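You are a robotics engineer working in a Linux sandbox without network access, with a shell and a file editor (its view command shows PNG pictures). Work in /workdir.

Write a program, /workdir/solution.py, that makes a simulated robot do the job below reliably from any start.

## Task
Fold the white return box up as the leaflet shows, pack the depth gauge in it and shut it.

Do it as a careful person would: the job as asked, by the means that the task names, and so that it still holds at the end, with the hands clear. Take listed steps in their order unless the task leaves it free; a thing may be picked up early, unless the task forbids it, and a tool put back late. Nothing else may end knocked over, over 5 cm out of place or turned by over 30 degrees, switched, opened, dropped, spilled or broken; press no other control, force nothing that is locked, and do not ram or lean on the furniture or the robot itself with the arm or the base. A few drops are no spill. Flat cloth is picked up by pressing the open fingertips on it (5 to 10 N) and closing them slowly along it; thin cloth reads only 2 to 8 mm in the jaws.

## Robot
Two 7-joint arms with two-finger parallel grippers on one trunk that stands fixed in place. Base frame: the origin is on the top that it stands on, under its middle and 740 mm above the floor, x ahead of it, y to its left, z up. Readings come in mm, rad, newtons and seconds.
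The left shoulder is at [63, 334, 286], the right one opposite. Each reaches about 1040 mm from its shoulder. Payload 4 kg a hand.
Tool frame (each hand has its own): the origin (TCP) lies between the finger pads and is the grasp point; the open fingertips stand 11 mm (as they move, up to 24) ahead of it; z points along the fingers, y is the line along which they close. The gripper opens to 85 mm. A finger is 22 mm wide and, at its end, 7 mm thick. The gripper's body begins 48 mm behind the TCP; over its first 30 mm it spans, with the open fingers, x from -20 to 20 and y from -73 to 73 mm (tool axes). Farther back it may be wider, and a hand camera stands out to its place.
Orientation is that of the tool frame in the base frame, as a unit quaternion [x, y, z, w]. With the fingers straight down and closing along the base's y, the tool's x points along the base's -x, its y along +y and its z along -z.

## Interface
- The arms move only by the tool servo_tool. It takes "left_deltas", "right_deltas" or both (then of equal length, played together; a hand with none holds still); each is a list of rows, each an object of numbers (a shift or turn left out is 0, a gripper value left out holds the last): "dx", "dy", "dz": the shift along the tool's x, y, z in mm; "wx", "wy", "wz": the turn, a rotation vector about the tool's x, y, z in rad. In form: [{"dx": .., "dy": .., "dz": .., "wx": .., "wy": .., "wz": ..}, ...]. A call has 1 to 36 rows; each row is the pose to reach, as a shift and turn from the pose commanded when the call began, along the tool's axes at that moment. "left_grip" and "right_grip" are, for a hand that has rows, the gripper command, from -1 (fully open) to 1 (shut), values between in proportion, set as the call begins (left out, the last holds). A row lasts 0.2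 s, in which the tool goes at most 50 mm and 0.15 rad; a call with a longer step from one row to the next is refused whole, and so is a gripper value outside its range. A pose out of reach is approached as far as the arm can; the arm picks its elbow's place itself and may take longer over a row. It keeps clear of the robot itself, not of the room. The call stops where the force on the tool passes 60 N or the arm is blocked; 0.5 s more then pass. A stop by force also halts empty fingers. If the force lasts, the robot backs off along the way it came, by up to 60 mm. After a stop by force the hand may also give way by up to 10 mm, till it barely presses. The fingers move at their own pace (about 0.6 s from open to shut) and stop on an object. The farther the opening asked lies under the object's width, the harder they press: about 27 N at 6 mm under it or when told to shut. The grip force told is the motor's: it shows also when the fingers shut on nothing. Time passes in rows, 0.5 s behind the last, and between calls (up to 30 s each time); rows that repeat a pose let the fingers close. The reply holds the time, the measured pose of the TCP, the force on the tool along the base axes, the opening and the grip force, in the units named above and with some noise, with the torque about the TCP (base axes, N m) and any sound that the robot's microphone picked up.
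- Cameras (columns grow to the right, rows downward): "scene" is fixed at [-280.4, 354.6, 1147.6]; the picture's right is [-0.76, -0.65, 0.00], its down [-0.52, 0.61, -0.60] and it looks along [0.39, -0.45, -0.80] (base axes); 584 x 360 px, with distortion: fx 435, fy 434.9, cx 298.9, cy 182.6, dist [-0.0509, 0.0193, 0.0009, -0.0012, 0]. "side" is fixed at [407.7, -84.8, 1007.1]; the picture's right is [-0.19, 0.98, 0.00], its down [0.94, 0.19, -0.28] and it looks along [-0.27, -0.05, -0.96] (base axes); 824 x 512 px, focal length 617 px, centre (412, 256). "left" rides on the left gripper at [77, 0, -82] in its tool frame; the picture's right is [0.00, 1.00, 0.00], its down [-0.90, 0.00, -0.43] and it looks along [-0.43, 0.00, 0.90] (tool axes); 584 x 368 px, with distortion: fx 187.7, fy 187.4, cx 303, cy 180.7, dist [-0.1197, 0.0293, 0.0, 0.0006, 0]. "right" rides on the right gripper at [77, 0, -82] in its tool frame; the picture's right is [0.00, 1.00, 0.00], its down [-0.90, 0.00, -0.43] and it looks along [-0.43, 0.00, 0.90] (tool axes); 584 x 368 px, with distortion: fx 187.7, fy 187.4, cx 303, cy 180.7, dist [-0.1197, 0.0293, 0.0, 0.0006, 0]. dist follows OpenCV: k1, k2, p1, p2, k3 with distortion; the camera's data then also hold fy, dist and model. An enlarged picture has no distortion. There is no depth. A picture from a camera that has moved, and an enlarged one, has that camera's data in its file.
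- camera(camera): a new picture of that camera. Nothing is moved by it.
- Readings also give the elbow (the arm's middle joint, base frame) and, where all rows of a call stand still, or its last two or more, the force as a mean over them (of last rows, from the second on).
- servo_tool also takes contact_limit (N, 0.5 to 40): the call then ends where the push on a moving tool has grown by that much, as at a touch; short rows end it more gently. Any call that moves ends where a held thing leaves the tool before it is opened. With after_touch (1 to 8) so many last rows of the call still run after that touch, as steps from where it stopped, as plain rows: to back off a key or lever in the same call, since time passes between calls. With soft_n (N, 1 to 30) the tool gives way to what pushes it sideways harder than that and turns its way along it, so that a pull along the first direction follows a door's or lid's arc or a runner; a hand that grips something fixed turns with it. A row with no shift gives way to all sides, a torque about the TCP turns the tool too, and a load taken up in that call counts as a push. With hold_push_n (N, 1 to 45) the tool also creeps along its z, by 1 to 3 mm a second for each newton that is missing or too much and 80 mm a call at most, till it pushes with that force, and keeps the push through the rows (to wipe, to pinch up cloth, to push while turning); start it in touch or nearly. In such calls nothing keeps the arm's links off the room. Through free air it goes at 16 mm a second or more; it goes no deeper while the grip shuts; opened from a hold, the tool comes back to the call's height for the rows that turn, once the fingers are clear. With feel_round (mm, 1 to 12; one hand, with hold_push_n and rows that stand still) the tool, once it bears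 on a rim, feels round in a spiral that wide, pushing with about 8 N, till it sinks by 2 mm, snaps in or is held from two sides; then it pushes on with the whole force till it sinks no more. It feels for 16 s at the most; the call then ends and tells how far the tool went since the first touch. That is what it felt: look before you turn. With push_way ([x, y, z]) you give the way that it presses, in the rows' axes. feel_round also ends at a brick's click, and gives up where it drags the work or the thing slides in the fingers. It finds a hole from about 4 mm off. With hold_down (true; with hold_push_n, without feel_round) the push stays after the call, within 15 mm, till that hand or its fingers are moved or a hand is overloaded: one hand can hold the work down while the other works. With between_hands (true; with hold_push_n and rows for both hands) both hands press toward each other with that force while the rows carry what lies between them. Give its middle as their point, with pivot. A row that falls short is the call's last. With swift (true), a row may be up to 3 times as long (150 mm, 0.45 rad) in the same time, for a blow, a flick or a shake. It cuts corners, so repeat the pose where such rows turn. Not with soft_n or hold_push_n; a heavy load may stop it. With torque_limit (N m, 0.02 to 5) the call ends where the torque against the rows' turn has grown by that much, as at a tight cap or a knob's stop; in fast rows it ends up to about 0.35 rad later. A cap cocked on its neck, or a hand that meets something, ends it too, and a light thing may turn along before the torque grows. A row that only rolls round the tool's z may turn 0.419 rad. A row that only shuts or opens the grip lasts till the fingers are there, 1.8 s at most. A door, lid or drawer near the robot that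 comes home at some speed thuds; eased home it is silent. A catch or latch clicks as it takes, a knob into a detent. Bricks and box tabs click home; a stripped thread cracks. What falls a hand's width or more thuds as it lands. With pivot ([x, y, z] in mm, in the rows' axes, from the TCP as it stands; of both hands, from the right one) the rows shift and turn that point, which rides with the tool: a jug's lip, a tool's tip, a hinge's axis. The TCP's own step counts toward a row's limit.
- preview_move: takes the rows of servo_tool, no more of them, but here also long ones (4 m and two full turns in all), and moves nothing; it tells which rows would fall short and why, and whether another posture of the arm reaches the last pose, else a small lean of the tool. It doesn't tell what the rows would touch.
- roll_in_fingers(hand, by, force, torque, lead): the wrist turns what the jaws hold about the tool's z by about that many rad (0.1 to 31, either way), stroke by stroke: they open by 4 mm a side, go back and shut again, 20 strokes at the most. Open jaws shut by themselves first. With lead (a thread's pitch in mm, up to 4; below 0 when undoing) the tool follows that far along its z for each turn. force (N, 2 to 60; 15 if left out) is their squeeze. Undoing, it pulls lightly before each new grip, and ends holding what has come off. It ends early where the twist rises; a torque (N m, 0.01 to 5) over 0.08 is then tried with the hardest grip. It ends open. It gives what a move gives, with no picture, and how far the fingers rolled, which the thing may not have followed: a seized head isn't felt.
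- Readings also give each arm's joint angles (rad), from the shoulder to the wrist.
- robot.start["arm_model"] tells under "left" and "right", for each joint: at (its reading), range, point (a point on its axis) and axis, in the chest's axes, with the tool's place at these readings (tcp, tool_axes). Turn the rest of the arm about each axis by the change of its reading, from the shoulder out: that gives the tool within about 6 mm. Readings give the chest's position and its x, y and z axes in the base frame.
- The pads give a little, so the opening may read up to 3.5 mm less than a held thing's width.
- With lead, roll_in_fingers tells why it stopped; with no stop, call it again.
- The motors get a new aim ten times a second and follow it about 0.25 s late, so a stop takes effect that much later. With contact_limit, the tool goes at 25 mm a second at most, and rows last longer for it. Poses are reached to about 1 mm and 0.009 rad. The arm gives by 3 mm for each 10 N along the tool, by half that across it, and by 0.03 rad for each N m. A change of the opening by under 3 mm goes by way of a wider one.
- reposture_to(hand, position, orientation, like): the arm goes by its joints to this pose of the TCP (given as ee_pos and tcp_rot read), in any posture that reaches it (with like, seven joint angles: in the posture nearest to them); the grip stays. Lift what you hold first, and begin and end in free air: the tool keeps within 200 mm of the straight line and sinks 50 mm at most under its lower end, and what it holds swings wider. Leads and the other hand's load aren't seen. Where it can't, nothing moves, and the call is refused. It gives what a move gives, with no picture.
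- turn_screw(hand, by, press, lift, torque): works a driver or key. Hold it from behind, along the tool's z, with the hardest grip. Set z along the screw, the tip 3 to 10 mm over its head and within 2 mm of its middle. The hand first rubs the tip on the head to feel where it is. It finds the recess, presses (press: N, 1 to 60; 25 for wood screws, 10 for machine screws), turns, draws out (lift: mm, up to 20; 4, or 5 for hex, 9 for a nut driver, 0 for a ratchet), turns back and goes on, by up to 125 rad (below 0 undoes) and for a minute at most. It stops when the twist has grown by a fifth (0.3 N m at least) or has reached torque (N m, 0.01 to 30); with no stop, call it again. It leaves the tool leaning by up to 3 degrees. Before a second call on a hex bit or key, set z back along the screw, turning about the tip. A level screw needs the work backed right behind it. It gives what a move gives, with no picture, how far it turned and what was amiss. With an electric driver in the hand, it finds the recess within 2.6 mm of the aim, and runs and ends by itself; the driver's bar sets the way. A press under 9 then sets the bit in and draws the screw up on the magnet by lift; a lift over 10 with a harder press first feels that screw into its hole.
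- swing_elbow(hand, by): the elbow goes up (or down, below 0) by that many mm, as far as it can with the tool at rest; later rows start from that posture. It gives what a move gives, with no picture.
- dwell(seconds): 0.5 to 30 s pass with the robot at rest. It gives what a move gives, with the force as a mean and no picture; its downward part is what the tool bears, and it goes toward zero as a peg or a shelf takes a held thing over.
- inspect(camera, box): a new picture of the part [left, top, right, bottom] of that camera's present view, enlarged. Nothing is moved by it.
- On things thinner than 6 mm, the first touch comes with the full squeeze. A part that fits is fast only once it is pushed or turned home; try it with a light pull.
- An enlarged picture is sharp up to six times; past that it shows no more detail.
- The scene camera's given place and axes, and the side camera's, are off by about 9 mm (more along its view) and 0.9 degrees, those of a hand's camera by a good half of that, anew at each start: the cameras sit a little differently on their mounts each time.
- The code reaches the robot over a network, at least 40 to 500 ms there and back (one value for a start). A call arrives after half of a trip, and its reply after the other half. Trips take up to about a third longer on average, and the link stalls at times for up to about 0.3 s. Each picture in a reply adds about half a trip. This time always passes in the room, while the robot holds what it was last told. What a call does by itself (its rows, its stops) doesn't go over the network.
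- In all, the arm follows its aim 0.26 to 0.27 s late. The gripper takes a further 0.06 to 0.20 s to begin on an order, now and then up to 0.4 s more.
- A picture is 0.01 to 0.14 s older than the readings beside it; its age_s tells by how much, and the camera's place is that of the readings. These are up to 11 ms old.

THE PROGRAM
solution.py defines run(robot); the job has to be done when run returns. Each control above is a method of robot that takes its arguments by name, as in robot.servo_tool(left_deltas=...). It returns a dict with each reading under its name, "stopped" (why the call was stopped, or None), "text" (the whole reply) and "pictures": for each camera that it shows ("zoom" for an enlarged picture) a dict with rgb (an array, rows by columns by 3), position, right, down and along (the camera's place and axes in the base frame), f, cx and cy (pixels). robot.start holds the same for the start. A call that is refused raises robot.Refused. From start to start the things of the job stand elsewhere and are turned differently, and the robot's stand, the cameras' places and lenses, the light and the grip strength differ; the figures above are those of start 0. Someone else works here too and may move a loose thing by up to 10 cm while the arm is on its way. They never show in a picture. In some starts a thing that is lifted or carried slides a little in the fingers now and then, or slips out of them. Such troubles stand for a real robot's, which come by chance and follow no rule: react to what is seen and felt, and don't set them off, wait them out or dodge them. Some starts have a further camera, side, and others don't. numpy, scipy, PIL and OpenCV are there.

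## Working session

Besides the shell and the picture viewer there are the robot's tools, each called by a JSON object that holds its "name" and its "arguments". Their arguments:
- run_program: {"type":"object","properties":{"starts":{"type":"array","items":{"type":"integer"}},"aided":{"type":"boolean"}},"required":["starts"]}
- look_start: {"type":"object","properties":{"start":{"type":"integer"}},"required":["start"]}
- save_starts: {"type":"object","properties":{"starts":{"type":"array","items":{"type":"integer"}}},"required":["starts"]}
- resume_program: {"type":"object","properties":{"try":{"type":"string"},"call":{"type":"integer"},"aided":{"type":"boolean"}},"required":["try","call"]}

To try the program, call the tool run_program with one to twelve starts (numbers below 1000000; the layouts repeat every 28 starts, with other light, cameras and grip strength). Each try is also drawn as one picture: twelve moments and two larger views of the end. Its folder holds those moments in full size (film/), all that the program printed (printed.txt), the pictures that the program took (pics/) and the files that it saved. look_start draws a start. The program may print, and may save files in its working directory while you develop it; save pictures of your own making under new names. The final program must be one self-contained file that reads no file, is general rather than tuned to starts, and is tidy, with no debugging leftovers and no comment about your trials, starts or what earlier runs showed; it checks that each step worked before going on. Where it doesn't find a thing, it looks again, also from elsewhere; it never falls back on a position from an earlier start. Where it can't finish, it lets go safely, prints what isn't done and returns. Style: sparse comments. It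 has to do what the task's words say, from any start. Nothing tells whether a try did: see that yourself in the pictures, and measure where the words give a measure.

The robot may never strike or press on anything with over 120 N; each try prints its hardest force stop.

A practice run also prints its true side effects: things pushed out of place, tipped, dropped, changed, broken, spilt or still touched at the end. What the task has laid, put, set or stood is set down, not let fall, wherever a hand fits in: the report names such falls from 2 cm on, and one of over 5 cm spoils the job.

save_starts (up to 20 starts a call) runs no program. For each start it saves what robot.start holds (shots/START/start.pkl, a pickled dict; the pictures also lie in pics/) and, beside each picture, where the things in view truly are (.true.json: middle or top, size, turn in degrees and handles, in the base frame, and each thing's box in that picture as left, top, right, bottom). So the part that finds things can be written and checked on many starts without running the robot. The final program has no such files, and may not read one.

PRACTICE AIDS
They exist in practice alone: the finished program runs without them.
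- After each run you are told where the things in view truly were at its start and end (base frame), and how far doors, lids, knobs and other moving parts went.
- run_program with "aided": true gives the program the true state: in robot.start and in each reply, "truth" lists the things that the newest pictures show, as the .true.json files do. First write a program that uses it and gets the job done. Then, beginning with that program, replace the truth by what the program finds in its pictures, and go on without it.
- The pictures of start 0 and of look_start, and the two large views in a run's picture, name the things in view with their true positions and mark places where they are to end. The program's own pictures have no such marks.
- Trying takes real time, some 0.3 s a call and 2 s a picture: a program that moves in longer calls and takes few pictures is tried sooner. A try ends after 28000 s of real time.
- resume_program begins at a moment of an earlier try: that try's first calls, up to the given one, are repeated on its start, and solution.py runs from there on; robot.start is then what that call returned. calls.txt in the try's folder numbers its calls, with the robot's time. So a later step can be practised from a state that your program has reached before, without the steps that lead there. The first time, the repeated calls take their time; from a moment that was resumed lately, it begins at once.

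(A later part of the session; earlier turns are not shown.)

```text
truly, at the end (base frame, mm): white return box middle [253.0, -33.0, 2.0], turned -160.0 degrees; depth gauge middle [256.0, -28.0, 13.0], turned 21.0 degrees; white return box inside top [254.0, -35.0, 3.0], turned -160.0 degrees; white return box lid middle [255.0, -38.0, 38.0], turned to 91.7 degrees (shut 90.0, open 0.0); white return box wall top middle [233.0, 22.0, 41.0], turned to 82.4 degrees (shut 90.0, open 0.0); white return box back wall middle [275.0, -91.0, 21.0], turned to 90.6 degrees (shut 90.0, open 0.0); white return box inner wall middle [234.0, 18.0, 22.0], turned to 96.5 degrees (shut 90.0, open 0.0); white return box lid flap middle [236.0, 15.0, 21.0], turned to 88.6 degrees (shut 90.0, open 0.0); white return box front wall middle [232.0, 25.0, 21.0], turned to 89.3 degrees (shut 90.0, open 0.0); white return box right lid wing middle [181.0, -63.0, 24.0], turned to 87.0 degrees (shut 90.0, open 0.0); white return box left lid wing middle [327.0, -9.0, 24.0], turned to 87.0 degrees (shut 90.0, open 0.0); white return box right back ear middle [218.0, -109.0, 21.0], turned to 90.0 degrees (shut 90.0, open 0.0); white return box left back ear middle [329.0, -67.0, 21.0], turned to 90.0 degrees (shut 90.0, open 0.0); white return box right side middle [177.0, -62.0, 21.0], turned to 89.2 degrees (shut 90.0, open 0.0); white return box left side middle [330.0, -5.0, 21.0], turned to 89.2 degrees (shut 90.0, open 0.0); white return box right front ear middle [179.0, 2.0, 21.0], turned to 89.5 degrees (shut 90.0, open 0.0)
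truly, parts that move: white return box right front ear turns from 90 (shut) to 0 (open) degrees: -0 at the start, -69 to 150.5 on the way, 89.5 at the end; white return box left front ear turns from 90 (shut) to 0 (open) degrees: -0 at the start, -71.1 to 148.9 on the way, 89.5 at the end; white return box inner wall turns from 90 (shut) to 0 (open) degrees: -0 at the start, -0 to 107.8 on the way, 96.5 at the end; white return box wall top turns from 90 (shut) to 0 (open) degrees: -0 at the start, -0 to 140.7 on the way, 82.4 at the end; white return box right side turns from 90 (shut) to 0 (open) degrees: 0 at the start, -0.1 to 158.2 on the way, 89.2 at the end; white return box front wall turns from 90 (shut) to 0 (open) degrees: -0 at the start, -0.1 to 90.8 on the way, 89.3 at the end; white return box left side turns from 90 (shut) to 0 (open) degrees: 0 at the start, 0 to 158.6 on the way, 89.2 at the end; white return box right back ear turns from 90 (shut) to 0 (open) degrees: 0 at the start, -69 to 151.1 on the way, 90 at the end
  gauge 180,104,12 -> 300,450,90
  > 292,-8,87 off -8,-8,-3
0 LEFT SIDE t166 291,-8,87 r3 r14
  L6   ls 83/84 
1 RIGHT SIDE t217 290,-7,87 l1 r14
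  L9   rs 84/83 
2 LEFT EARS t263 289,-8,87 r3 r14
  L12   lfe 82/82 lbe 80/82 
3 RIGHT EARS t309 289,-8,87 l1 r14
  L15   rfe 82/83 rbe 82/83 
  > 261,-119,180 off 
4 TOP t399 261,-119,180 l1 r30
  L20  [-1.9 -1.   0.6] top 76/77 
5 FRONT WALL t449 260,-121,181 l1 r29
  L22n FAILED  
  L23  [-1.9  0.5  0.6] top 74/72 fro 40/41 
6 INNER WALL t496 260,-122,181 l1 r23
   heard click, click
  L26  [ 2.5  0.5 -1.5] inn 96/99 top 82/80 fro 88/89 
  > 135,-23,271 off 
7 LEFT WING t596 135,-23,271 l0 r19
  L31   lw 52/62 
8 RIGHT WING t640 134,-25,271 r3 r17
  L34   rw 52/61 
9 FLAP t683 134,-22,271 r5 r16
  L37   fla 67/68 
  > 276,-82,190 off 
10 LID OFF THE TABLE t778 276,-82,190 r5 r26
  L42   bac 25/25 
11 BACK WALL t818 277,-81,191 r5 r23
  L45   bac 48/47 lid 21/22 
12 DEPTH GAUGE t858 277,-81,191 l0 r25
  gauge 300,444,90 -> 276,-76,11
  > 261,-41,200 off 
13 WINGS t934 261,-41,200 r3 r16
  L53   bac 49/50 rw 70/61 lid 32/32 lw 84/62 
13 WINGS t993 256,-36,200 r3 r9
  L54   lw 84/62 
  L55n   lw 84/62 
  L56   bac 88/87 rw 85/84 lid 53/53 lw 85/84 
14 FLAP AND LID t1052 253,-35,200 r5 r7
  L59   bac 90/91 lid 91/92 fla 88/89 
The box is folded, packed and shut.
real 725 cpu 76 elbows 12 [84.6 40.8  1.8]

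start 42: the program ran to its end; ended at 1151 s after 533 calls; force stops 0; side effects: none; picture: runs/077_start42/film.png
truly, at the start (base frame, mm): white return box middle [257.0, -402.0, 2.0], turned 19.0 degrees; depth gauge middle [533.0, -582.0, 10.0], turned 10.0 degrees; white return box inside top [256.0, -400.0, 3.0], turned 19.0 degrees; leaflet middle [458.0, -96.0, 133.0], turned -37.0 degrees; white return box right front ear middle [379.0, -447.0, 2.0], turned to -0.0 degrees (shut 90.0, open 0.0); white return box inner wall middle [298.0, -522.0, 2.0], turned to 0.0 degrees (shut 90.0, open 0.0); white return box wall top middle [291.0, -500.0, 2.0], turned to -0.0 degrees (shut 90.0, open 0.0); white return box front wall middle [283.0, -479.0, 2.0], turned to -0.0 degrees (shut 90.0, open 0.0); white return box right lid wing middle [291.0, -221.0, 2.0], turned to 0.0 degrees (shut 90.0, open 0.0); white return box right side middle [352.0, -369.0, 2.0], turned to 0.0 degrees (shut 90.0, open 0.0); white return box left front ear middle [188.0, -513.0, 2.0], turned to -0.0 degrees (shut 90.0, open 0.0); white return box lid flap middle [182.0, -186.0, 2.0], turned to 0.0 degrees (shut 90.0, open 0.0); white return box right back ear middle [326.0, -293.0, 2.0], turned to 0.0 degrees (shut 90.0, open 0.0); white return box lid middle [206.0, -253.0, 2.0], turned to -0.0 degrees (shut 90.0, open 0.0); white return box left side middle [161.0, -435.0, 2.0], turned to 0.0 degrees (shut 90.0, open 0.0); white return box back wall middle [230.0, -325.0, 2.0], turned to -0.0 degrees (shut 90.0, open 0.0)
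truly, at the end (base frame, mm): white return box middle [342.0, -301.0, 2.0], turned 61.0 degrees; depth gauge middle [347.0, -305.0, 13.0], turned 61.0 degrees; white return box inside top [341.0, -301.0, 3.0], turned 61.0 degrees; white return box lid middle [339.0, -299.0, 39.0], turned to 90.8 degrees (shut 90.0, open 0.0); white return box wall top middle [394.0, -330.0, 41.0], turned to 89.7 degrees (shut 90.0, open 0.0); white return box lid flap middle [387.0, -327.0, 22.0], turned to 89.5 degrees (shut 90.0, open 0.0); white return box back wall middle [289.0, -272.0, 21.0], turned to 90.6 degrees (shut 90.0, open 0.0); white return box inner wall middle [390.0, -328.0, 21.0], turned to 89.3 degrees (shut 90.0, open 0.0); white return box front wall middle [396.0, -332.0, 21.0], turned to 89.2 degrees (shut 90.0, open 0.0); white return box right lid wing middle [378.0, -232.0, 25.0], turned to 87.0 degrees (shut 90.0, open 0.0); white return box left lid wing middle [302.0, -368.0, 25.0], turned to 87.0 degrees (shut 90.0, open 0.0); white return box right back ear middle [321.0, -221.0, 21.0], turned to 90.0 degrees (shut 90.0, open 0.0); white return box left back ear middle [263.0, -325.0, 21.0], turned to 90.0 degrees (shut 90.0, open 0.0); white return box right side middle [382.0, -230.0, 21.0], turned to 89.2 degrees (shut 90.0, open 0.0); white return box left side middle [303.0, -373.0, 21.0], turned to 89.1 degrees (shut 90.0, open 0.0); white return box right front ear middle [422.0, -280.0, 21.0], turned to 89.5 degrees (shut 90.0, open 0.0)
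truly, parts that move: white return box right front ear turns from 90 (shut) to 0 (open) degrees: -0 at the start, -48.3 to 151.1 on the way, 89.5 at the end; white return box inner wall turns from 90 (shut) to 0 (open) degrees: 0 at the start, 0 to 109.9 on the way, 89.3 at the end; white return box wall top turns from 90 (shut) to 0 (open) degrees: -0 at the start, -0 to 139.6 on the way, 89.7 at the end; white return box front wall turns from 90 (shut) to 0 (open) degrees: -0 at the start, -0.1 to 90.7 on the way, 89.2 at the end; white return box right lid wing turns from 90 (shut) to 0 (open) degrees: 0 at the start, 0 to 113.6 on the way, 87 at the end; white return box right side turns from 90 (shut) to 0 (open) degrees: 0 at the start, -0.1 to 152.3 on the way, 89.2 at the end; white return box left front ear turns from 90 (shut) to 0 (open) degrees: -0 at the start, -41.6 to 148.2 on the way, 89.5 at the end; white return box lid flap turns from 90 (shut) to 0 (open) degrees: 0 at the start, 0 to 124.2 on the way, 89.5 at the end
  gauge 524,-576,12 -> 550,-700,0
  L0  [ 0.2 -4.1  0.2] 
  > 361,-377,76 off 1,23,-34
  > 354,-355,113 off 34,5,-27
  > 326,-356,135 off 6,4,-5
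0 LEFT SIDE t180 326,-356,135 r3 r29
  L10   ls 81/81 
1 RIGHT SIDE t234 326,-356,135 l2 r27
  L13   rs 80/81 
2 LEFT EARS t276 326,-357,136 r5 r28
  L16   lfe 81/81 lbe 80/83 
  > 361,-396,260 off 
  > 380,-418,270 off 
3 RIGHT EARS t377 380,-418,270 r3 r29
  L23   rfe 82/82 rbe 82/83 
  > 322,-461,309 off 
  > 302,-460,340 off 
4 TOP t479 302,-460,340 r4 r29
  L30   top 81/76 
5 FRONT WALL t531 302,-458,341 r4 r25
  L33  [-1.1 -2.  -0.2] top 69/67 fro 45/44 
6 INNER WALL t578 303,-459,342 r7 r28
   heard click, click
  L36  [ 0.9 -2.1  0.2] inn 96/98 top 95/81 fro 88/89 
7 RIGHT WING t638 304,-457,342 r5 r28
  L39   rw 52/61 
  > 263,-461,320 off 
8 LEFT WING t715 263,-461,320 l2 r29
  L44   lw 56/59 
  > 261,-403,280 off 
  > 301,-298,230 off 
9 FLAP t818 301,-298,230 r3 r29
  L51   fla 70/67 
10 LID OFF THE TABLE t867 300,-296,230 r5 r19
  L54  [-1.6 -0.1 -0.5] bac 23/23 
11 BACK WALL t902 298,-295,231 r5 r28
  L57   lid 22/21 bac 47/47 
  > 299,-299,110 off 
  > 338,-302,59 off 
12 DEPTH GAUGE t1003 338,-302,59 r0 r30
  gauge 544,-700,0 -> 342,-304,60
13 WINGS t1048 338,-302,59 l1 r7
  L66n  [ 2.4 -3.5  0.4] 
  L67   rw 85/86 lid 54/55 bac 91/90 lw 85/86 
14 FLAP AND LID t1107 343,-302,61 l2 r29
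  L70  [ 1.1  1.6 -0.5] fla 88/90 lid 91/91 bac 91/91 
The box is folded, packed and shut.
real 773 cpu 58 elbows 10 [81.  26.7  1.9]

start 46: the program ran to its end; ended at 1015 s after 447 calls; force stops 1, the hardest at 60 N; side effects: none; picture: runs/077_start46/film.png
truly, at the start (base frame, mm): white return box middle [214.0, -99.0, 2.0], turned 86.0 degrees; depth gauge middle [235.0, 80.0, 10.0], turned -135.0 degrees; white return box inside top [212.0, -99.0, 3.0], turned 86.0 degrees; white return box left front ear middle [289.0, -206.0, 2.0], turned to -0.0 degrees (shut 90.0, open 0.0); white return box right front ear middle [303.0, -5.0, 2.0], turned to -0.0 degrees (shut 90.0, open 0.0); white return box inner wall middle [340.0, -108.0, 2.0], turned to -0.0 degrees (shut 90.0, open 0.0); white return box wall top middle [318.0, -107.0, 2.0], turned to -0.0 degrees (shut 90.0, open 0.0); white return box front wall middle [295.0, -105.0, 2.0], turned to -0.0 degrees (shut 90.0, open 0.0); white return box left side middle [206.0, -200.0, 2.0], turned to 0.0 degrees (shut 90.0, open 0.0); white return box right side middle [221.0, 2.0, 2.0], turned to 0.0 degrees (shut 90.0, open 0.0); white return box right back ear middle [141.0, 7.0, 2.0], turned to 0.0 degrees (shut 90.0, open 0.0); white return box left back ear middle [126.0, -194.0, 2.0], turned to 0.0 degrees (shut 90.0, open 0.0)
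truly, at the end (base frame, mm): white return box middle [277.0, -12.0, 2.0], turned -169.0 degrees; depth gauge middle [275.0, -5.0, 13.0], turned -169.0 degrees; white return box inside top [277.0, -13.0, 3.0], turned -169.0 degrees; white return box lid middle [278.0, -16.0, 38.0], turned to 92.1 degrees (shut 90.0, open 0.0); white return box wall top middle [266.0, 46.0, 41.0], turned to 85.0 degrees (shut 90.0, open 0.0); white return box back wall middle [288.0, -72.0, 21.0], turned to 90.6 degrees (shut 90.0, open 0.0); white return box inner wall middle [267.0, 42.0, 22.0], turned to 93.9 degrees (shut 90.0, open 0.0); white return box lid flap middle [267.0, 39.0, 20.0], turned to 88.2 degrees (shut 90.0, open 0.0); white return box front wall middle [265.0, 49.0, 21.0], turned to 89.2 degrees (shut 90.0, open 0.0); white return box left lid wing middle [354.0, 0.0, 24.0], turned to 87.0 degrees (shut 90.0, open 0.0); white return box right lid wing middle [201.0, -29.0, 24.0], turned to 87.0 degrees (shut 90.0, open 0.0); white return box left back ear middle [346.0, -58.0, 21.0], turned to 90.0 degrees (shut 90.0, open 0.0); white return box right back ear middle [229.0, -80.0, 21.0], turned to 90.0 degrees (shut 90.0, open 0.0); white return box left side middle [357.0, 4.0, 21.0], turned to 89.3 degrees (shut 90.0, open 0.0); white return box right side middle [197.0, -27.0, 21.0], turned to 89.3 degrees (shut 90.0, open 0.0); white return box left front ear middle [323.0, 57.0, 21.0], turned to 89.5 degrees (shut 90.0, open 0.0)
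truly, parts that move: white return box left front ear turns from 90 (shut) to 0 (open) degrees: -0 at the start, -32.2 to 146.6 on the way, 89.5 at the end; white return box right front ear turns from 90 (shut) to 0 (open) degrees: -0 at the start, -69.9 to 152.6 on the way, 89.5 at the end; white return box inner wall turns from 90 (shut) to 0 (open) degrees: -0 at the start, -0 to 107.5 on the way, 93.9 at the end; white return box wall top turns from 90 (shut) to 0 (open) degrees: -0 at the start, -0 to 139 on the way, 85 at the end; white return box front wall turns from 90 (shut) to 0 (open) degrees: -0 at the start, -0.1 to 90.9 on the way, 89.2 at the end; white return box left side turns from 90 (shut) to 0 (open) degrees: 0 at the start, 0 to 148 on the way, 89.3 at the end; white return box right side turns from 90 (shut) to 0 (open) degrees: 0 at the start, 0 to 158.3 on the way, 89.3 at the end; white return box right back ear turns from 90 (shut) to 0 (open) degrees: 0 at the start, -69.9 to 149.2 on the way, 90 at the end
  gauge 240,88,228 -> 300,450,270
   stop row 9 (right hand): the force on the tool passed its limit at 60 N (the reading -0,-0,1 -0,-0,2 arrange slide
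right side: stopped in row 9 (right hand): the force on the tool passed its limit at 60 N (the readings are from after the stop); the commanded pose is now the measured one
0 RIGHT SIDE t150 246,-57,87 l1 r10
  L6   rs 84/83 
  > 279,-58,170 off 
1 LEFT SIDE t240 279,-58,170 l2 r23
  L11   ls 84/80 
2 LEFT EARS t300 276,-57,170 r5 r25
  L14   lfe 82/80 lbe 82/82 
3 RIGHT EARS t360 277,-56,170 l2 r14
  L17   rfe 84/84 rbe 79/82 
4 TOP t406 276,-57,170 l1 r26
  L19n FAILED [-1.8  0.6 -0.1] 
  L20  [-1.8 -0.5  0.3] top 77/75 
5 FRONT WALL t466 274,-60,170 l1 r25
  L22n FAILED [-1.9 -1.4  0.2] 
  L23   top 70/66 fro 43/44 
6 INNER WALL t509 274,-60,170 l1 r13
  L26   inn 45/33 top 73/71 fro 52/52 
6 INNER WALL t568 275,-62,170 l1 r12
   heard click, click
  L29  [ 2.7 -0.7 -0.7] inn 94/99 top 93/80 fro 86/89 
7 LEFT WING t623 276,-63,169 r5 r20
  L32   lw 57/59 
8 RIGHT WING t676 270,-58,171 l0 r7
  L35   rw 57/60 
  > 279,-21,190 off 
9 FLAP t744 279,-21,190 r3 r22
  L40   fla 69/69 
10 LID OFF THE TABLE t792 280,-19,190 r5 r28
  L43   bac 24/24 
11 BACK WALL t827 280,-20,190 r5 r28
  L46   bac 48/47 lid 22/22 
12 DEPTH GAUGE t867 280,-22,190 l0 r30
  gauge 306,426,270 -> 279,-16,190
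13 WINGS t912 280,-21,190 r3 r10
  L52   bac 87/88 rw 85/84 lid 52/52 lw 85/84 
14 FLAP AND LID t970 276,-15,190 r5 r28
  L55  [ 2.2  1.9 -0.5] bac 89/91 lid 91/92 fla 88/88 
The box is folded, packed and shut.
real 666 cpu 61 elbows 12 [70.5 37.4  1.7]

start 47: the program ran to its end; ended at 894 s after 439 calls; force stops 0; side effects: none; picture: runs/077_start47/film.png
truly, at the start (base frame, mm): white return box middle [159.0, -108.0, 2.0], turned 52.0 degrees; depth gauge middle [152.0, 104.0, 10.0], turned -115.0 degrees; white return box inside top [158.0, -107.0, 3.0], turned 52.0 degrees; white return box right front ear middle [286.0, -79.0, 2.0], turned to -0.0 degrees (shut 90.0, open 0.0); white return box right side middle [221.0, -28.0, 2.0], turned to 0.0 degrees (shut 90.0, open 0.0); white return box right back ear middle [158.0, 21.0, 2.0], turned to 0.0 degrees (shut 90.0, open 0.0); white return box inner wall middle [259.0, -186.0, 2.0], turned to 0.0 degrees (shut 90.0, open 0.0); white return box wall top middle [241.0, -172.0, 2.0], turned to -0.0 degrees (shut 90.0, open 0.0); white return box front wall middle [223.0, -158.0, 2.0], turned to -0.0 degrees (shut 90.0, open 0.0); white return box left front ear middle [161.0, -238.0, 2.0], turned to -0.0 degrees (shut 90.0, open 0.0); white return box right lid wing middle [90.0, 63.0, 2.0], turned to 0.0 degrees (shut 90.0, open 0.0)
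truly, at the end (base frame, mm): white return box middle [300.0, -14.0, 2.0], turned -171.0 degrees; depth gauge middle [301.0, -11.0, 13.0], turned -171.0 degrees; white return box inside top [301.0, -15.0, 3.0], turned -171.0 degrees; white return box lid middle [301.0, -18.0, 38.0], turned to 91.7 degrees (shut 90.0, open 0.0); white return box wall top middle [291.0, 44.0, 41.0], turned to 84.0 degrees (shut 90.0, open 0.0); white return box back wall middle [310.0, -74.0, 21.0], turned to 90.6 degrees (shut 90.0, open 0.0); white return box inner wall middle [291.0, 40.0, 22.0], turned to 94.9 degrees (shut 90.0, open 0.0); white return box lid flap middle [292.0, 37.0, 21.0], turned to 88.6 degrees (shut 90.0, open 0.0); white return box right lid wing middle [224.0, -29.0, 24.0], turned to 87.0 degrees (shut 90.0, open 0.0); white return box front wall middle [290.0, 47.0, 21.0], turned to 89.2 degrees (shut 90.0, open 0.0); white return box left lid wing middle [377.0, -4.0, 24.0], turned to 87.0 degrees (shut 90.0, open 0.0); white return box right back ear middle [251.0, -81.0, 21.0], turned to 90.0 degrees (shut 90.0, open 0.0); white return box right side middle [220.0, -27.0, 21.0], turned to 89.2 degrees (shut 90.0, open 0.0); white return box left back ear middle [368.0, -61.0, 21.0], turned to 90.0 degrees (shut 90.0, open 0.0); white return box right front ear middle [234.0, 35.0, 21.0], turned to 89.5 degrees (shut 90.0, open 0.0); white return box left side middle [381.0, 0.0, 21.0], turned to 89.2 degrees (shut 90.0, open 0.0)
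truly, parts that move: white return box right front ear turns from 90 (shut) to 0 (open) degrees: -0 at the start, -71.8 to 150.8 on the way, 89.5 at the end; white return box right side turns from 90 (shut) to 0 (open) degrees: 0 at the start, 0 to 158.9 on the way, 89.2 at the end; white return box right back ear turns from 90 (shut) to 0 (open) degrees: 0 at the start, -71.7 to 150.7 on the way, 90 at the end; white return box inner wall turns from 90 (shut) to 0 (open) degrees: 0 at the start, -0.3 to 109.6 on the way, 94.9 at the end; white return box wall top turns from 90 (shut) to 0 (open) degrees: -0 at the start, -0 to 139.6 on the way, 84 at the end; white return box front wall turns from 90 (shut) to 0 (open) degrees: -0 at the start, -0.1 to 90.7 on the way, 89.2 at the end; white return box left front ear turns from 90 (shut) to 0 (open) degrees: -0 at the start, -71.4 to 148.5 on the way, 89.5 at the end; white return box right lid wing turns from 90 (shut) to 0 (open) degrees: 0 at the start, 0 to 108.8 on the way, 87 at the end
  gauge 148,108,252 -> 300,450,360
  > 295,-44,68 off -25,-24,-22
  > 317,-25,84 off -3,-5,-6
0 LEFT SIDE t176 317,-24,84 r3 r29
  L8   ls 82/83 
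1 RIGHT SIDE t221 317,-24,84 l1 r30
  L11   rs 83/83 
2 LEFT EARS t262 316,-23,84 r3 r20
  L14   lfe 82/81 lbe 81/82 
3 RIGHT EARS t301 316,-23,84 l1 r30
  L17   rfe 82/82 rbe 82/82 
  > 297,20,10 off 
4 TOP t380 297,20,10 r5 r28
  L22   top 67/75 
5 FRONT WALL t424 296,21,10 r5 r28
  L25   top 68/69 fro 45/42 
6 INNER WALL t463 295,22,10 r8 r28
   heard click, click
  L28   inn 96/98 top 82/81 fro 89/89 
7 LEFT WING t511 295,23,10 r3 r29
  L31  [-1.5 -0.2  0. ] lw 52/60 
8 RIGHT WING t561 297,23,10 l1 r30
  L34   rw 56/58 
  > 298,19,130 off 
  > 302,-18,190 off 
9 FLAP t652 302,-18,190 r3 r29
  L41   fla 69/72 
10 LID OFF THE TABLE t693 303,-19,190 r5 r28
  L44   bac 25/24 
11 BACK WALL t724 302,-17,190 r5 r28
  L47   lid 22/21 bac 46/47 
12 DEPTH GAUGE t760 302,-18,190 l0 r30
  gauge 303,450,0 -> 302,-14,-170
13 WINGS t803 302,-19,190 r3 r18
  L53   rw 85/86 lid 57/55 bac 88/89 lw 85/86 
14 FLAP AND LID t855 299,-14,189 r5 r28
  L56  [0.2 1.7 0.6] lid 91/92 bac 90/91 fla 88/89 
The box is folded, packed and shut.
real 624 cpu 58 elbows 12 [85.2 41.   1.6]

start 49: the program ran to its end; ended at 852 s after 399 calls; force stops 0; side effects: return box right side is still touched; picture: runs/077_start49/film.png
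truly, at the start (base frame, mm): white return box middle [211.0, -120.0, 2.0], turned 62.0 degrees; depth gauge middle [298.0, 75.0, 10.0], turned 51.0 degrees; white return box inside top [210.0, -119.0, 3.0], turned 62.0 degrees; white return box inner wall middle [323.0, -180.0, 2.0], turned to 0.0 degrees (shut 90.0, open 0.0); white return box left front ear middle [236.0, -248.0, 2.0], turned to -0.0 degrees (shut 90.0, open 0.0); white return box wall top middle [303.0, -169.0, 2.0], turned to -0.0 degrees (shut 90.0, open 0.0); white return box right front ear middle [332.0, -70.0, 2.0], turned to -0.0 degrees (shut 90.0, open 0.0); white return box front wall middle [283.0, -159.0, 2.0], turned to -0.0 degrees (shut 90.0, open 0.0); white return box right side middle [259.0, -31.0, 2.0], turned to 0.0 degrees (shut 90.0, open 0.0); white return box left side middle [163.0, -209.0, 2.0], turned to 0.0 degrees (shut 90.0, open 0.0)
truly, at the end (base frame, mm): white return box middle [-85.0, -84.0, 122.0], turned 66.0 degrees; depth gauge middle [298.0, -551.0, 10.0], turned 0.0 degrees; white return box inside top [-84.0, -85.0, 120.0], turned 66.0 degrees; white return box left side middle [-127.0, -165.0, 146.0], turned to 55.6 degrees (shut 90.0, open 0.0); leaflet middle [-191.0, -259.0, 133.0], turned 99.0 degrees; white return box left front ear middle [-176.0, -119.0, 149.0], turned to 78.7 degrees (shut 90.0, open 0.0); white return box left back ear middle [-73.0, -187.0, 106.0], turned to 65.5 degrees (shut 90.0, open 0.0); white return box left lid wing middle [7.0, -238.0, 95.0], turned to 58.3 degrees (shut 90.0, open 0.0); white return box front wall middle [-148.0, -42.0, 151.0], turned to -4.1 degrees (shut 90.0, open 0.0); white return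 box back wall middle [-21.0, -126.0, 95.0], turned to -1.8 degrees (shut 90.0, open 0.0); white return box wall top middle [-165.0, -30.0, 161.0], turned to -7.7 degrees (shut 90.0, open 0.0); white return box inner wall middle [-185.0, -22.0, 161.0], turned to 37.9 degrees (shut 90.0, open 0.0); white return box lid middle [41.0, -163.0, 72.0], turned to -1.6 degrees (shut 90.0, open 0.0); white return box right front ear middle [-124.0, -5.0, 100.0], turned to 78.6 degrees (shut 90.0, open 0.0); white return box right back ear middle [-24.0, -68.0, 56.0], turned to 80.1 degrees (shut 90.0, open 0.0); white return box lid flap middle [99.0, -199.0, 51.0], turned to -0.1 degrees (shut 90.0, open 0.0)
truly, parts that move: white return box inner wall turns from 90 (shut) to 0 (open) degrees: 0 at the start, 0 to 105 on the way, 37.9 at the end; white return box left front ear turns from 90 (shut) to 0 (open) degrees: -0 at the start, -60.9 to 148.3 on the way, 78.7 at the end; white return box wall top turns from 90 (shut) to 0 (open) degrees: -0 at the start, -45.7 to 141.8 on the way, -7.7 at the end; white return box right front ear turns from 90 (shut) to 0 (open) degrees: -0 at the start, -57.2 to 147 on the way, 78.6 at the end; white return box front wall turns from 90 (shut) to 0 (open) degrees: -0 at the start, -20.5 to 90.7 on the way, -4.1 at the end; white return box right side turns from 90 (shut) to 0 (open) degrees: 0 at the start, 0 to 155 on the way, 81.4 at the end; white return box left side turns from 90 (shut) to 0 (open) degrees: 0 at the start, -0.1 to 155.9 on the way, 55.6 at the end; white return box left back ear turns from 90 (shut) to 0 (open) degrees: 0 at the start, -60.9 to 151.6 on the way, 65.5 at the end
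5 -0.4] 
  > 227,-116,24 off -73,-16,54
  > 285,-103,-12 off -15,-3,18
  > 297,-105,-28 off 
0 LEFT SIDE t202 297,-104,-28 l0 r19
  L10   ls 82/82 
1 RIGHT SIDE t245 300,-105,-28 r3 r22
  L13   rs 82/81 
2 LEFT EARS t288 300,-103,-28 l0 r24
  L16   lfe 81/80 lbe 81/82 
3 RIGHT EARS t330 301,-103,-28 r3 r23
  L19   rfe 78/79 rbe 82/81 
  gauge 259,241,100 -> 300,-550,0
  > 297,18,10 off 
4 TOP t449 297,18,10 r5 r28
  L25   top 65/76 
5 FRONT WALL t491 297,19,10 r5 r28
  L27n FAILED  
  L28   top 67/67 fro 45/43 
6 INNER WALL t530 297,18,9 r8 r28
  L31   inn 45/33 top 73/72 fro 53/52 
6 INNER WALL t579 297,18,9 r8 r28
  L34  [2.3 0.9 1. ] inn 96/101 top 82/72 fro 88/89 
7 LEFT WING t622 298,20,10 r3 r29
  L37   inn 96/52 fro 89/54 lw 56/61 
8 RIGHT WING t669 299,20,9 l1 r30
  L38   inn 96/52 fro 89/54 
  L39n   inn 96/52 fro 89/54 
  L40   inn 96/52 fro 89/53 rw 52/58 
  L41   inn 96/52 fro 89/53 
  L42 FAILED [-0.5  9.5 -0.2] inn 96/41 top 82/45 fro 89/35 tilt 33
  L43 FAILED [-0.5  9.5 -0.2] inn 96/41 top 82/45 fro 89/35 tilt 33
  L44  [-171.5  148.4   19.3] inn 96/38 top 82/42 fro 89/32 tilt 42
  > -147,-288,4 off -67,72,14
   REACH ["left hand out of reach, approached as far as the arm can: row 16 (row 16: the arm would meet the robot's body; short by 21.0 mm and 0.07 rad)"]
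   REACH ["left hand out of reach, approached as far as the arm can: row 13 (row 13: the arm would meet the robot's body; short by 8.0 mm and 0.017 rad)"]
   REACH ['left hand out of reach, approached as far as the arm can: row 1']
   REACH ["left hand out of reach, approached as far as the arm can: row 1 (row 1: the arm would meet the robot's body; short by 11.0 mm and 0.0 rad)"]
   REACH ['left hand out of reach, approached as far as the arm can: row 16 (row 16: joint 6 at its end (1 is at the shoulder); short by 17.0 mm and 0.052 rad)']
crease of the flap: the hands could not get there
  L45 FAILED [-62.5 156.4 -62.7] inn 96/38 top 82/-8 fro 89/-4 ls 89/56 tilt 147
  L46 FAILED [-62.5 156.4 -62.7] inn 96/38 top 82/-8 fro 89/-4 ls 89/56 tilt 147
   elbow r 320 -> 93 2.7s
  L47 FAILED [-62.5 156.4 -62.7] inn 96/38 top 82/-8 fro 89/-4 ls 89/56 tilt 148
  L48 FAILED [-62.5 156.4 -62.7] inn 96/38 top 82/-8 fro 89/-4 ls 89/56 tilt 148
  L49 FAILED [-62.5 156.4 -61.7] inn 96/38 top 82/-8 fro 89/-4 ls 89/56 tilt 148
Stopped: the box was lost from sight. Not done: crease of the flap, lid off the table, back wall, depth gauge, wings, flap and lid.
real 585 cpu 56 elbows 11 [97.9 46.8  1.5]

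start 51: the program ran to its end; ended at 424 s after 206 calls; force stops 0; side effects: none; picture: runs/077_start51/film.png
truly, at the start (base frame, mm): white return box middle [172.0, -115.0, 2.0], turned 113.0 degrees; depth gauge middle [68.0, 121.0, 10.0], turned 154.0 degrees; white return box inside top [171.0, -116.0, 3.0], turned 113.0 degrees; white return box inner wall middle [289.0, -66.0, 2.0], turned to 0.0 degrees (shut 90.0, open 0.0); white return box wall top middle [268.0, -75.0, 2.0], turned to -0.0 degrees (shut 90.0, open 0.0); white return box front wall middle [247.0, -84.0, 2.0], turned to -0.0 degrees (shut 90.0, open 0.0); white return box right front ear middle [209.0, 10.0, 2.0], turned to -0.0 degrees (shut 90.0, open 0.0); white return box left front ear middle [287.0, -176.0, 2.0], turned to -0.0 degrees (shut 90.0, open 0.0); white return box right side middle [133.0, -22.0, 2.0], turned to 0.0 degrees (shut 90.0, open 0.0); white return box left side middle [212.0, -208.0, 2.0], turned to 0.0 degrees (shut 90.0, open 0.0); white return box back wall middle [97.0, -147.0, 2.0], turned to -0.0 degrees (shut 90.0, open 0.0); white return box right back ear middle [59.0, -53.0, 2.0], turned to 0.0 degrees (shut 90.0, open 0.0); white return box left back ear middle [137.0, -239.0, 2.0], turned to 0.0 degrees (shut 90.0, open 0.0)
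truly, at the end (base frame, mm): white return box middle [221.0, -82.0, 2.0], turned 127.0 degrees; depth gauge middle [68.0, 121.0, 10.0], turned 154.0 degrees; white return box inside top [219.0, -83.0, 3.0], turned 127.0 degrees; white return box left side middle [271.0, -149.0, 21.0], turned to 83.0 degrees (shut 90.0, open 0.0); white return box left front ear middle [342.0, -113.0, 19.0], turned to -34.6 degrees (shut 90.0, open 0.0); white return box left back ear middle [218.0, -205.0, 19.0], turned to -34.6 degrees (shut 90.0, open 0.0); white return box front wall middle [285.0, -33.0, 2.0], turned to 0.1 degrees (shut 90.0, open 0.0); white return box back wall middle [156.0, -131.0, 2.0], turned to 0.0 degrees (shut 90.0, open 0.0); white return box wall top middle [304.0, -19.0, 2.0], turned to -0.0 degrees (shut 90.0, open 0.0); white return box right side middle [170.0, -15.0, 21.0], turned to 82.5 degrees (shut 90.0, open 0.0); white return box inner wall middle [322.0, -5.0, 2.0], turned to -0.0 degrees (shut 90.0, open 0.0); white return box left lid wing middle [148.0, -251.0, 2.0], turned to 0.0 degrees (shut 90.0, open 0.0); white return box right front ear middle [224.0, 43.0, 19.0], turned to -33.5 degrees (shut 90.0, open 0.0); white return box right back ear middle [101.0, -51.0, 19.0], turned to -33.5 degrees (shut 90.0, open 0.0); white return box lid middle [95.0, -177.0, 2.0], turned to -0.1 degrees (shut 90.0, open 0.0); white return box right lid wing middle [38.0, -105.0, 2.0], turned to 0.1 degrees (shut 90.0, open 0.0)
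truly, parts that move: white return box inner wall turns from 90 (shut) to 0 (open) degrees: 0 at the start, 0 to 0 on the way, -0 at the end; white return box wall top turns from 90 (shut) to 0 (open) degrees: -0 at the start, -0 to -0 on the way, -0 at the end; white return box front wall turns from 90 (shut) to 0 (open) degrees: -0 at the start, -0 to 0.1 on the way, 0.1 at the end; white return box right front ear turns from 90 (shut) to 0 (open) degrees: -0 at the start, -70 to 0.4 on the way, -33.5 at the end; white return box left front ear turns from 90 (shut) to 0 (open) degrees: -0 at the start, -72.4 to 0.3 on the way, -34.6 at the end; white return box right side turns from 90 (shut) to 0 (open) degrees: 0 at the start, -0.1 to 158.4 on the way, 82.5 at the end; white return box left side turns from 90 (shut) to 0 (open) degrees: 0 at the start, 0 to 159 on the way, 83 at the end; white return box back wall turns from 90 (shut) to 0 (open) degrees: -0 at the start, -0 to 0.3 on the way, 0 at the end
  > 221,-85,124 off -19,-25,-16
  > 220,-82,128 off 
0 RIGHT SIDE t132 220,-81,128 l0 r16
  L7   rs 84/82 
1 LEFT SIDE t186 222,-82,127 r3 r22
   stop row 2 (left hand): the arm was blocked (arm near the robot's body) -2,1,4 -0,0,1 prepare press
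left side: stopped in row 2 (left hand): the arm was blocked (arm near the robot's body); the commanded pose is now the measured one
1 LEFT SIDE t202 222,-82,127 r3 r22
  L12   ls 83/83 
  > 222,-81,127 off -38,59,127
  > 222,-81,127 off -38,59,127
  > 222,-81,127 off -38,59,127
  > 222,-81,127 off -38,59,127
  > 222,-82,127 off -38,58,127
  > 222,-82,127 off -38,58,127
  > 221,-81,127 off -39,59,127
  > 222,-81,127 off -38,59,127
  > 222,-82,127 off -38,58,127
  > 222,-81,127 off -38,59,127
  > 222,-81,127 off -38,59,127
  > 222,-81,127 off -38,59,127
  > 222,-81,127 off -38,59,127
  > 222,-81,127 off -38,59,127
  > 222,-81,127 off -38,59,127
  > 222,-82,127 off -38,58,127
right ears: the box could not be brought to a good place
  > 222,-81,127 off -38,59,127
  > 222,-81,127 off -38,59,127
  > 222,-81,127 off -38,59,127
  > 221,-81,127 off -39,59,127
  > 222,-82,127 off -38,58,127
  > 222,-82,127 off -38,58,127
  > 222,-81,127 off -38,59,127
  > 222,-81,127 off -38,59,127
  > 222,-81,127 off -38,59,127
  > 221,-81,127 off -39,59,127
  > 222,-81,127 off -38,59,127
  > 222,-82,127 off -38,58,127
  > 222,-81,127 off -38,59,127
  > 222,-81,127 off -38,59,127
  > 221,-81,127 off -39,59,127
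Stopped: dev abort. Not done: right ears, left ears, crease of the top, front wall, inner wall, crease of the left wing, crease of the right wing, crease of the flap, lid off the table, back wall, depth gauge, wings, flap and lid.
real 272 cpu 35 elbows 4 [104.2  24.6   2. ]

start 52: the program ran to its end; ended at 864 s after 432 calls; force stops 0; side effects: none; picture: runs/077_start52/film.png
truly, at the start (base frame, mm): white return box middle [196.0, -158.0, 2.0], turned 33.0 degrees; depth gauge middle [259.0, 37.0, 10.0], turned -77.0 degrees; white return box inside top [195.0, -156.0, 3.0], turned 33.0 degrees; white return box right front ear middle [325.0, -172.0, 2.0], turned to -0.0 degrees (shut 90.0, open 0.0); white return box right side middle [281.0, -103.0, 2.0], turned to 0.0 degrees (shut 90.0, open 0.0); white return box inner wall middle [265.0, -264.0, 2.0], turned to -0.0 degrees (shut 90.0, open 0.0); white return box right back ear middle [236.0, -35.0, 2.0], turned to 0.0 degrees (shut 90.0, open 0.0); white return box wall top middle [252.0, -245.0, 2.0], turned to -0.0 degrees (shut 90.0, open 0.0)
truly, at the end (base frame, mm): white return box middle [338.0, 250.0, 2.0], turned -149.0 degrees; depth gauge middle [334.0, 254.0, 13.0], turned 30.0 degrees; white return box inside top [338.0, 248.0, 3.0], turned -149.0 degrees; white return box lid middle [340.0, 246.0, 39.0], turned to 90.5 degrees (shut 90.0, open 0.0); white return box wall top middle [308.0, 300.0, 41.0], turned to 82.1 degrees (shut 90.0, open 0.0); white return box lid flap middle [311.0, 294.0, 23.0], turned to 89.9 degrees (shut 90.0, open 0.0); white return box inner wall middle [310.0, 297.0, 22.0], turned to 96.8 degrees (shut 90.0,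 open 0.0); white return box back wall middle [369.0, 197.0, 21.0], turned to 90.6 degrees (shut 90.0, open 0.0); white return box left lid wing middle [406.0, 287.0, 25.0], turned to 86.9 degrees (shut 90.0, open 0.0); white return box front wall middle [306.0, 303.0, 21.0], turned to 89.3 degrees (shut 90.0, open 0.0); white return box right lid wing middle [272.0, 208.0, 25.0], turned to 86.9 degrees (shut 90.0, open 0.0); white return box left side middle [408.0, 291.0, 21.0], turned to 89.0 degrees (shut 90.0, open 0.0); white return box left front ear middle [357.0, 329.0, 21.0], turned to 89.5 degrees (shut 90.0, open 0.0); white return box right side middle [267.0, 208.0, 21.0], turned to 89.0 degrees (shut 90.0, open 0.0); white return box right front ear middle [258.0, 270.0, 21.0], turned to 89.5 degrees (shut 90.0, open 0.0)
truly, parts that move: white return box right front ear turns from 90 (shut) to 0 (open) degrees: -0 at the start, -48.2 to 148.2 on the way, 89.5 at the end; white return box right side turns from 90 (shut) to 0 (open) degrees: 0 at the start, 0 to 152.4 on the way, 89 at the end; white return box inner wall turns from 90 (shut) to 0 (open) degrees: -0 at the start, -0 to 112.9 on the way, 96.8 at the end; white return box right back ear turns from 90 (shut) to 0 (open) degrees: 0 at the start, -48.1 to 148.4 on the way, 90 at the end; white return box wall top turns from 90 (shut) to 0 (open) degrees: -0 at the start, -0 to 140.8 on the way, 82.1 at the end; white return box front wall turns from 90 (shut) to 0 (open) degrees: -0 at the start, -0.1 to 90.7 on the way, 89.3 at the end; white return box left front ear turns from 90 (shut) to 0 (open) degrees: -0 at the start, -72.2 to 148.5 on the way, 89.5 at the end; white return box left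 side turns from 90 (shut) to 0 (open) degrees: 0 at the start, 0 to 159.1 on the way, 89 at the end
  gauge 256,32,288 -> 350,400,360
  > 341,-49,22 off -19,-49,22
0 LEFT SIDE t147 341,-49,22 r3 r20
  L6   ls 82/82 
1 RIGHT SIDE t186 342,-49,23 l2 r20
  L9   rs 81/81 
2 RIGHT EARS t225 341,-49,22 l2 r21
  L12   rfe 82/80 rbe 79/81 
3 LEFT EARS t264 340,-49,22 r3 r6
  L15   lfe 78/80 lbe 81/82 
  > 343,42,150 off 
4 TOP t342 343,42,150 l1 r22
  L20  [-1.6  0.4 -0.1] top 78/75 
5 FRONT WALL t385 340,39,150 l1 r22
  L22n FAILED [-1.6 -0.5 -0.1] 
  L23   top 68/68 fro 44/43 
6 INNER WALL t422 341,39,150 l4 r23
   heard click, click
  L26   inn 96/97 top 82/82 fro 89/89 
7 LEFT WING t470 339,38,150 r3 r29
  L29   lw 59/62 
  gauge 350,400,0 -> 250,550,0
  > 344,242,210 off 
8 RIGHT WING t582 344,242,210 r3 r25
  L35   rw 60/62 
9 FLAP t620 345,243,210 r5 r28
  L38   fla 68/67 
10 LID OFF THE TABLE t676 344,243,210 r6 r26
  L41   bac 25/25 
11 BACK WALL t706 344,243,210 r5 r28
  L44   bac 48/47 lid 20/21 
12 DEPTH GAUGE t741 345,242,210 l0 r30
  gauge 247,547,10 -> 342,246,30
13 WINGS t779 344,242,210 r3 r22
  L50  [-1.9  0.4 -0.6] bac 88/89 rw 85/85 lid 55/54 lw 85/86 
14 FLAP AND LID t826 338,246,210 r5 r28
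  L53   bac 90/91 lid 91/90 fla 88/90 
The box is folded, packed and shut.
real 642 cpu 53 elbows 8 [99.  40.2  1.7]

start 54: the program ran to its end; ended at 1487 s after 702 calls; force stops 0; side effects: none; picture: runs/077_start54/film.png
truly, at the start (base frame, mm): white return box middle [151.0, -144.0, 2.0], turned 144.0 degrees; depth gauge middle [171.0, 101.0, 10.0], turned 114.0 degrees; white return box inside top [150.0, -145.0, 3.0], turned 144.0 degrees; white return box left front ear middle [281.0, -135.0, 2.0], turned to -0.0 degrees (shut 90.0, open 0.0); white return box inner wall middle [225.0, -41.0, 2.0], turned to 0.0 degrees (shut 90.0, open 0.0); white return box wall top middle [212.0, -59.0, 2.0], turned to -0.0 degrees (shut 90.0, open 0.0); white return box front wall middle [198.0, -78.0, 2.0], turned to -0.0 degrees (shut 90.0, open 0.0); white return box left side middle [233.0, -203.0, 2.0], turned to 0.0 degrees (shut 90.0, open 0.0); white return box right front ear middle [117.0, -18.0, 2.0], turned to -0.0 degrees (shut 90.0, open 0.0); white return box left back ear middle [186.0, -268.0, 2.0], turned to 0.0 degrees (shut 90.0, open 0.0); white return box right side middle [69.0, -85.0, 2.0], turned to 0.0 degrees (shut 90.0, open 0.0); white return box back wall middle [104.0, -210.0, 2.0], turned to -0.0 degrees (shut 90.0, open 0.0)
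truly, at the end (base frame, mm): white return box middle [240.0, 38.0, 2.0], turned -20.0 degrees; depth gauge middle [240.0, 35.0, 13.0], turned 160.0 degrees; white return box inside top [241.0, 40.0, 3.0], turned -20.0 degrees; white return box lid middle [242.0, 43.0, 38.0], turned to 91.7 degrees (shut 90.0, open 0.0); white return box wall top middle [220.0, -16.0, 41.0], turned to 84.3 degrees (shut 90.0, open 0.0); white return box inner wall middle [221.0, -13.0, 22.0], turned to 94.7 degrees (shut 90.0, open 0.0); white return box lid flap middle [223.0, -10.0, 21.0], turned to 88.6 degrees (shut 90.0, open 0.0); white return box back wall middle [262.0, 96.0, 21.0], turned to 90.6 degrees (shut 90.0, open 0.0); white return box front wall middle [219.0, -20.0, 21.0], turned to 89.2 degrees (shut 90.0, open 0.0); white return box right lid wing middle [314.0, 14.0, 24.0], turned to 87.1 degrees (shut 90.0, open 0.0); white return box left lid wing middle [168.0, 68.0, 24.0], turned to 87.0 degrees (shut 90.0, open 0.0); white return box right back ear middle [316.0, 73.0, 21.0], turned to 90.0 degrees (shut 90.0, open 0.0); white return box left back ear middle [205.0, 114.0, 21.0], turned to 90.0 degrees (shut 90.0, open 0.0); white return box right side middle [317.0, 10.0, 21.0], turned to 89.6 degrees (shut 90.0, open 0.0); white return box left side middle [164.0, 67.0, 21.0], turned to 89.2 degrees (shut 90.0, open 0.0); white return box right front ear middle [274.0, -36.0, 21.0], turned to 89.5 degrees (shut 90.0, open 0.0)
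truly, parts that move: white return box left front ear turns from 90 (shut) to 0 (open) degrees: -0 at the start, -69.9 to 149.3 on the way, 89.5 at the end; white return box inner wall turns from 90 (shut) to 0 (open) degrees: 0 at the start, 0 to 110 on the way, 94.7 at the end; white return box wall top turns from 90 (shut) to 0 (open) degrees: -0 at the start, -0 to 139.7 on the way, 84.3 at the end; white return box front wall turns from 90 (shut) to 0 (open) degrees: -0 at the start, -0.1 to 90.7 on the way, 89.2 at the end; white return box left side turns from 90 (shut) to 0 (open) degrees: 0 at the start, 0 to 158.3 on the way, 89.2 at the end; white return box right front ear turns from 90 (shut) to 0 (open) degrees: -0 at the start, -72.6 to 149.3 on the way, 89.5 at the end; white return box left back ear turns from 90 (shut) to 0 (open) degrees: 0 at the start, -69.9 to 150.6 on the way, 90 at the end; white return box right side turns from 90 (shut) to 0 (open) degrees: 0 at the start, 0 to 159 on the way, 89.6 at the end
  gauge 172,104,120 -> 200,-550,0
  > 200,-94,138 off -20,-14,8
  > 213,-84,135 off -7,-4,5
0 LEFT SIDE t162 214,-84,135 r3 r13
  L8   ls 81/82 
  > 221,-41,130 off 
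1 RIGHT SIDE t241 221,-41,130 l0 r15
  L13   rs 83/83 
  > 184,118,170 off 
  > 144,159,180 off 
2 LEFT EARS t336 144,159,180 r4 r9
   stop row 5 (left hand): the arm was blocked (arm near the other arm) -0,-0,4 -0,0,0 do act
left ears: stopped in row 5 (left hand): the arm was blocked (arm near the other arm); the commanded pose is now the measured one
  L20   lfe -14/-13 lbe -31/-33 
2 LEFT EARS t369 143,159,181 r4 r8
  L23  [ 1.9 -0.3 -0.4] lfe 79/81 lbe 81/82 
  > 204,63,250 off 
  > 161,-142,350 off 
  > 142,-160,360 off 
3 RIGHT EARS t486 142,-160,360 l2 r10
  L32   rfe 79/81 rbe 81/82 
  gauge 200,-547,0 -> 250,200,90
  > 221,-282,360 off 
  > 244,-460,350 off 
  > 222,-482,340 off 
4 TOP t666 222,-482,340 r4 r19
  L41n FAILED [-0.9  2.5  0.3] 
  L42   top 66/75 
5 FRONT WALL t726 222,-479,341 r4 r18
  L44n FAILED [-0.9  3.8 -0.2] 
  L45   top 68/67 fro 44/44 
  > 241,-261,350 off 
  > 201,-182,300 off 
  > 203,-218,200 off 
6 INNER WALL t853 203,-218,200 l4 r29
   heard click, click
  L54  [ 4.4  2.  -1.3] inn 96/98 top 82/81 fro 89/89 
  > 96,-158,271 off 
7 LEFT WING t932 96,-158,271 l1 r20
  L59   lw 59/63 
  > 158,-158,300 off 
  > 123,-162,319 off 
8 RIGHT WING t1013 123,-162,319 r3 r27
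  L66   rw 57/60 
  > 223,-159,360 off 
9 FLAP t1086 223,-159,360 l1 r23
  L71   fla 67/67 
  gauge 250,197,90 -> 200,-550,0
  > 200,61,321 off 
10 LID OFF THE TABLE t1204 200,61,321 l3 r22
  L77   bac 24/24 
  > 159,137,281 off 
11 BACK WALL t1270 159,137,281 r3 r15
  L82   bac 48/47 lid 19/21 
12 DEPTH GAUGE t1306 160,137,281 r0 r13
  gauge 200,-547,0 -> 156,136,101
  > 243,39,341 off 
13 WINGS t1390 243,39,341 l0 r0
  L90   bac 91/90 lw 85/86 rw 85/87 lid 57/58 
14 FLAP AND LID t1441 239,36,339 l1 r-5
  L93  [ 3.1 -1.   0.2] bac 89/91 lid 91/92 fla 88/89 
The box is folded, packed and shut.
real 997 cpu 98 elbows 21 [79.7 34.4  1.6]
```

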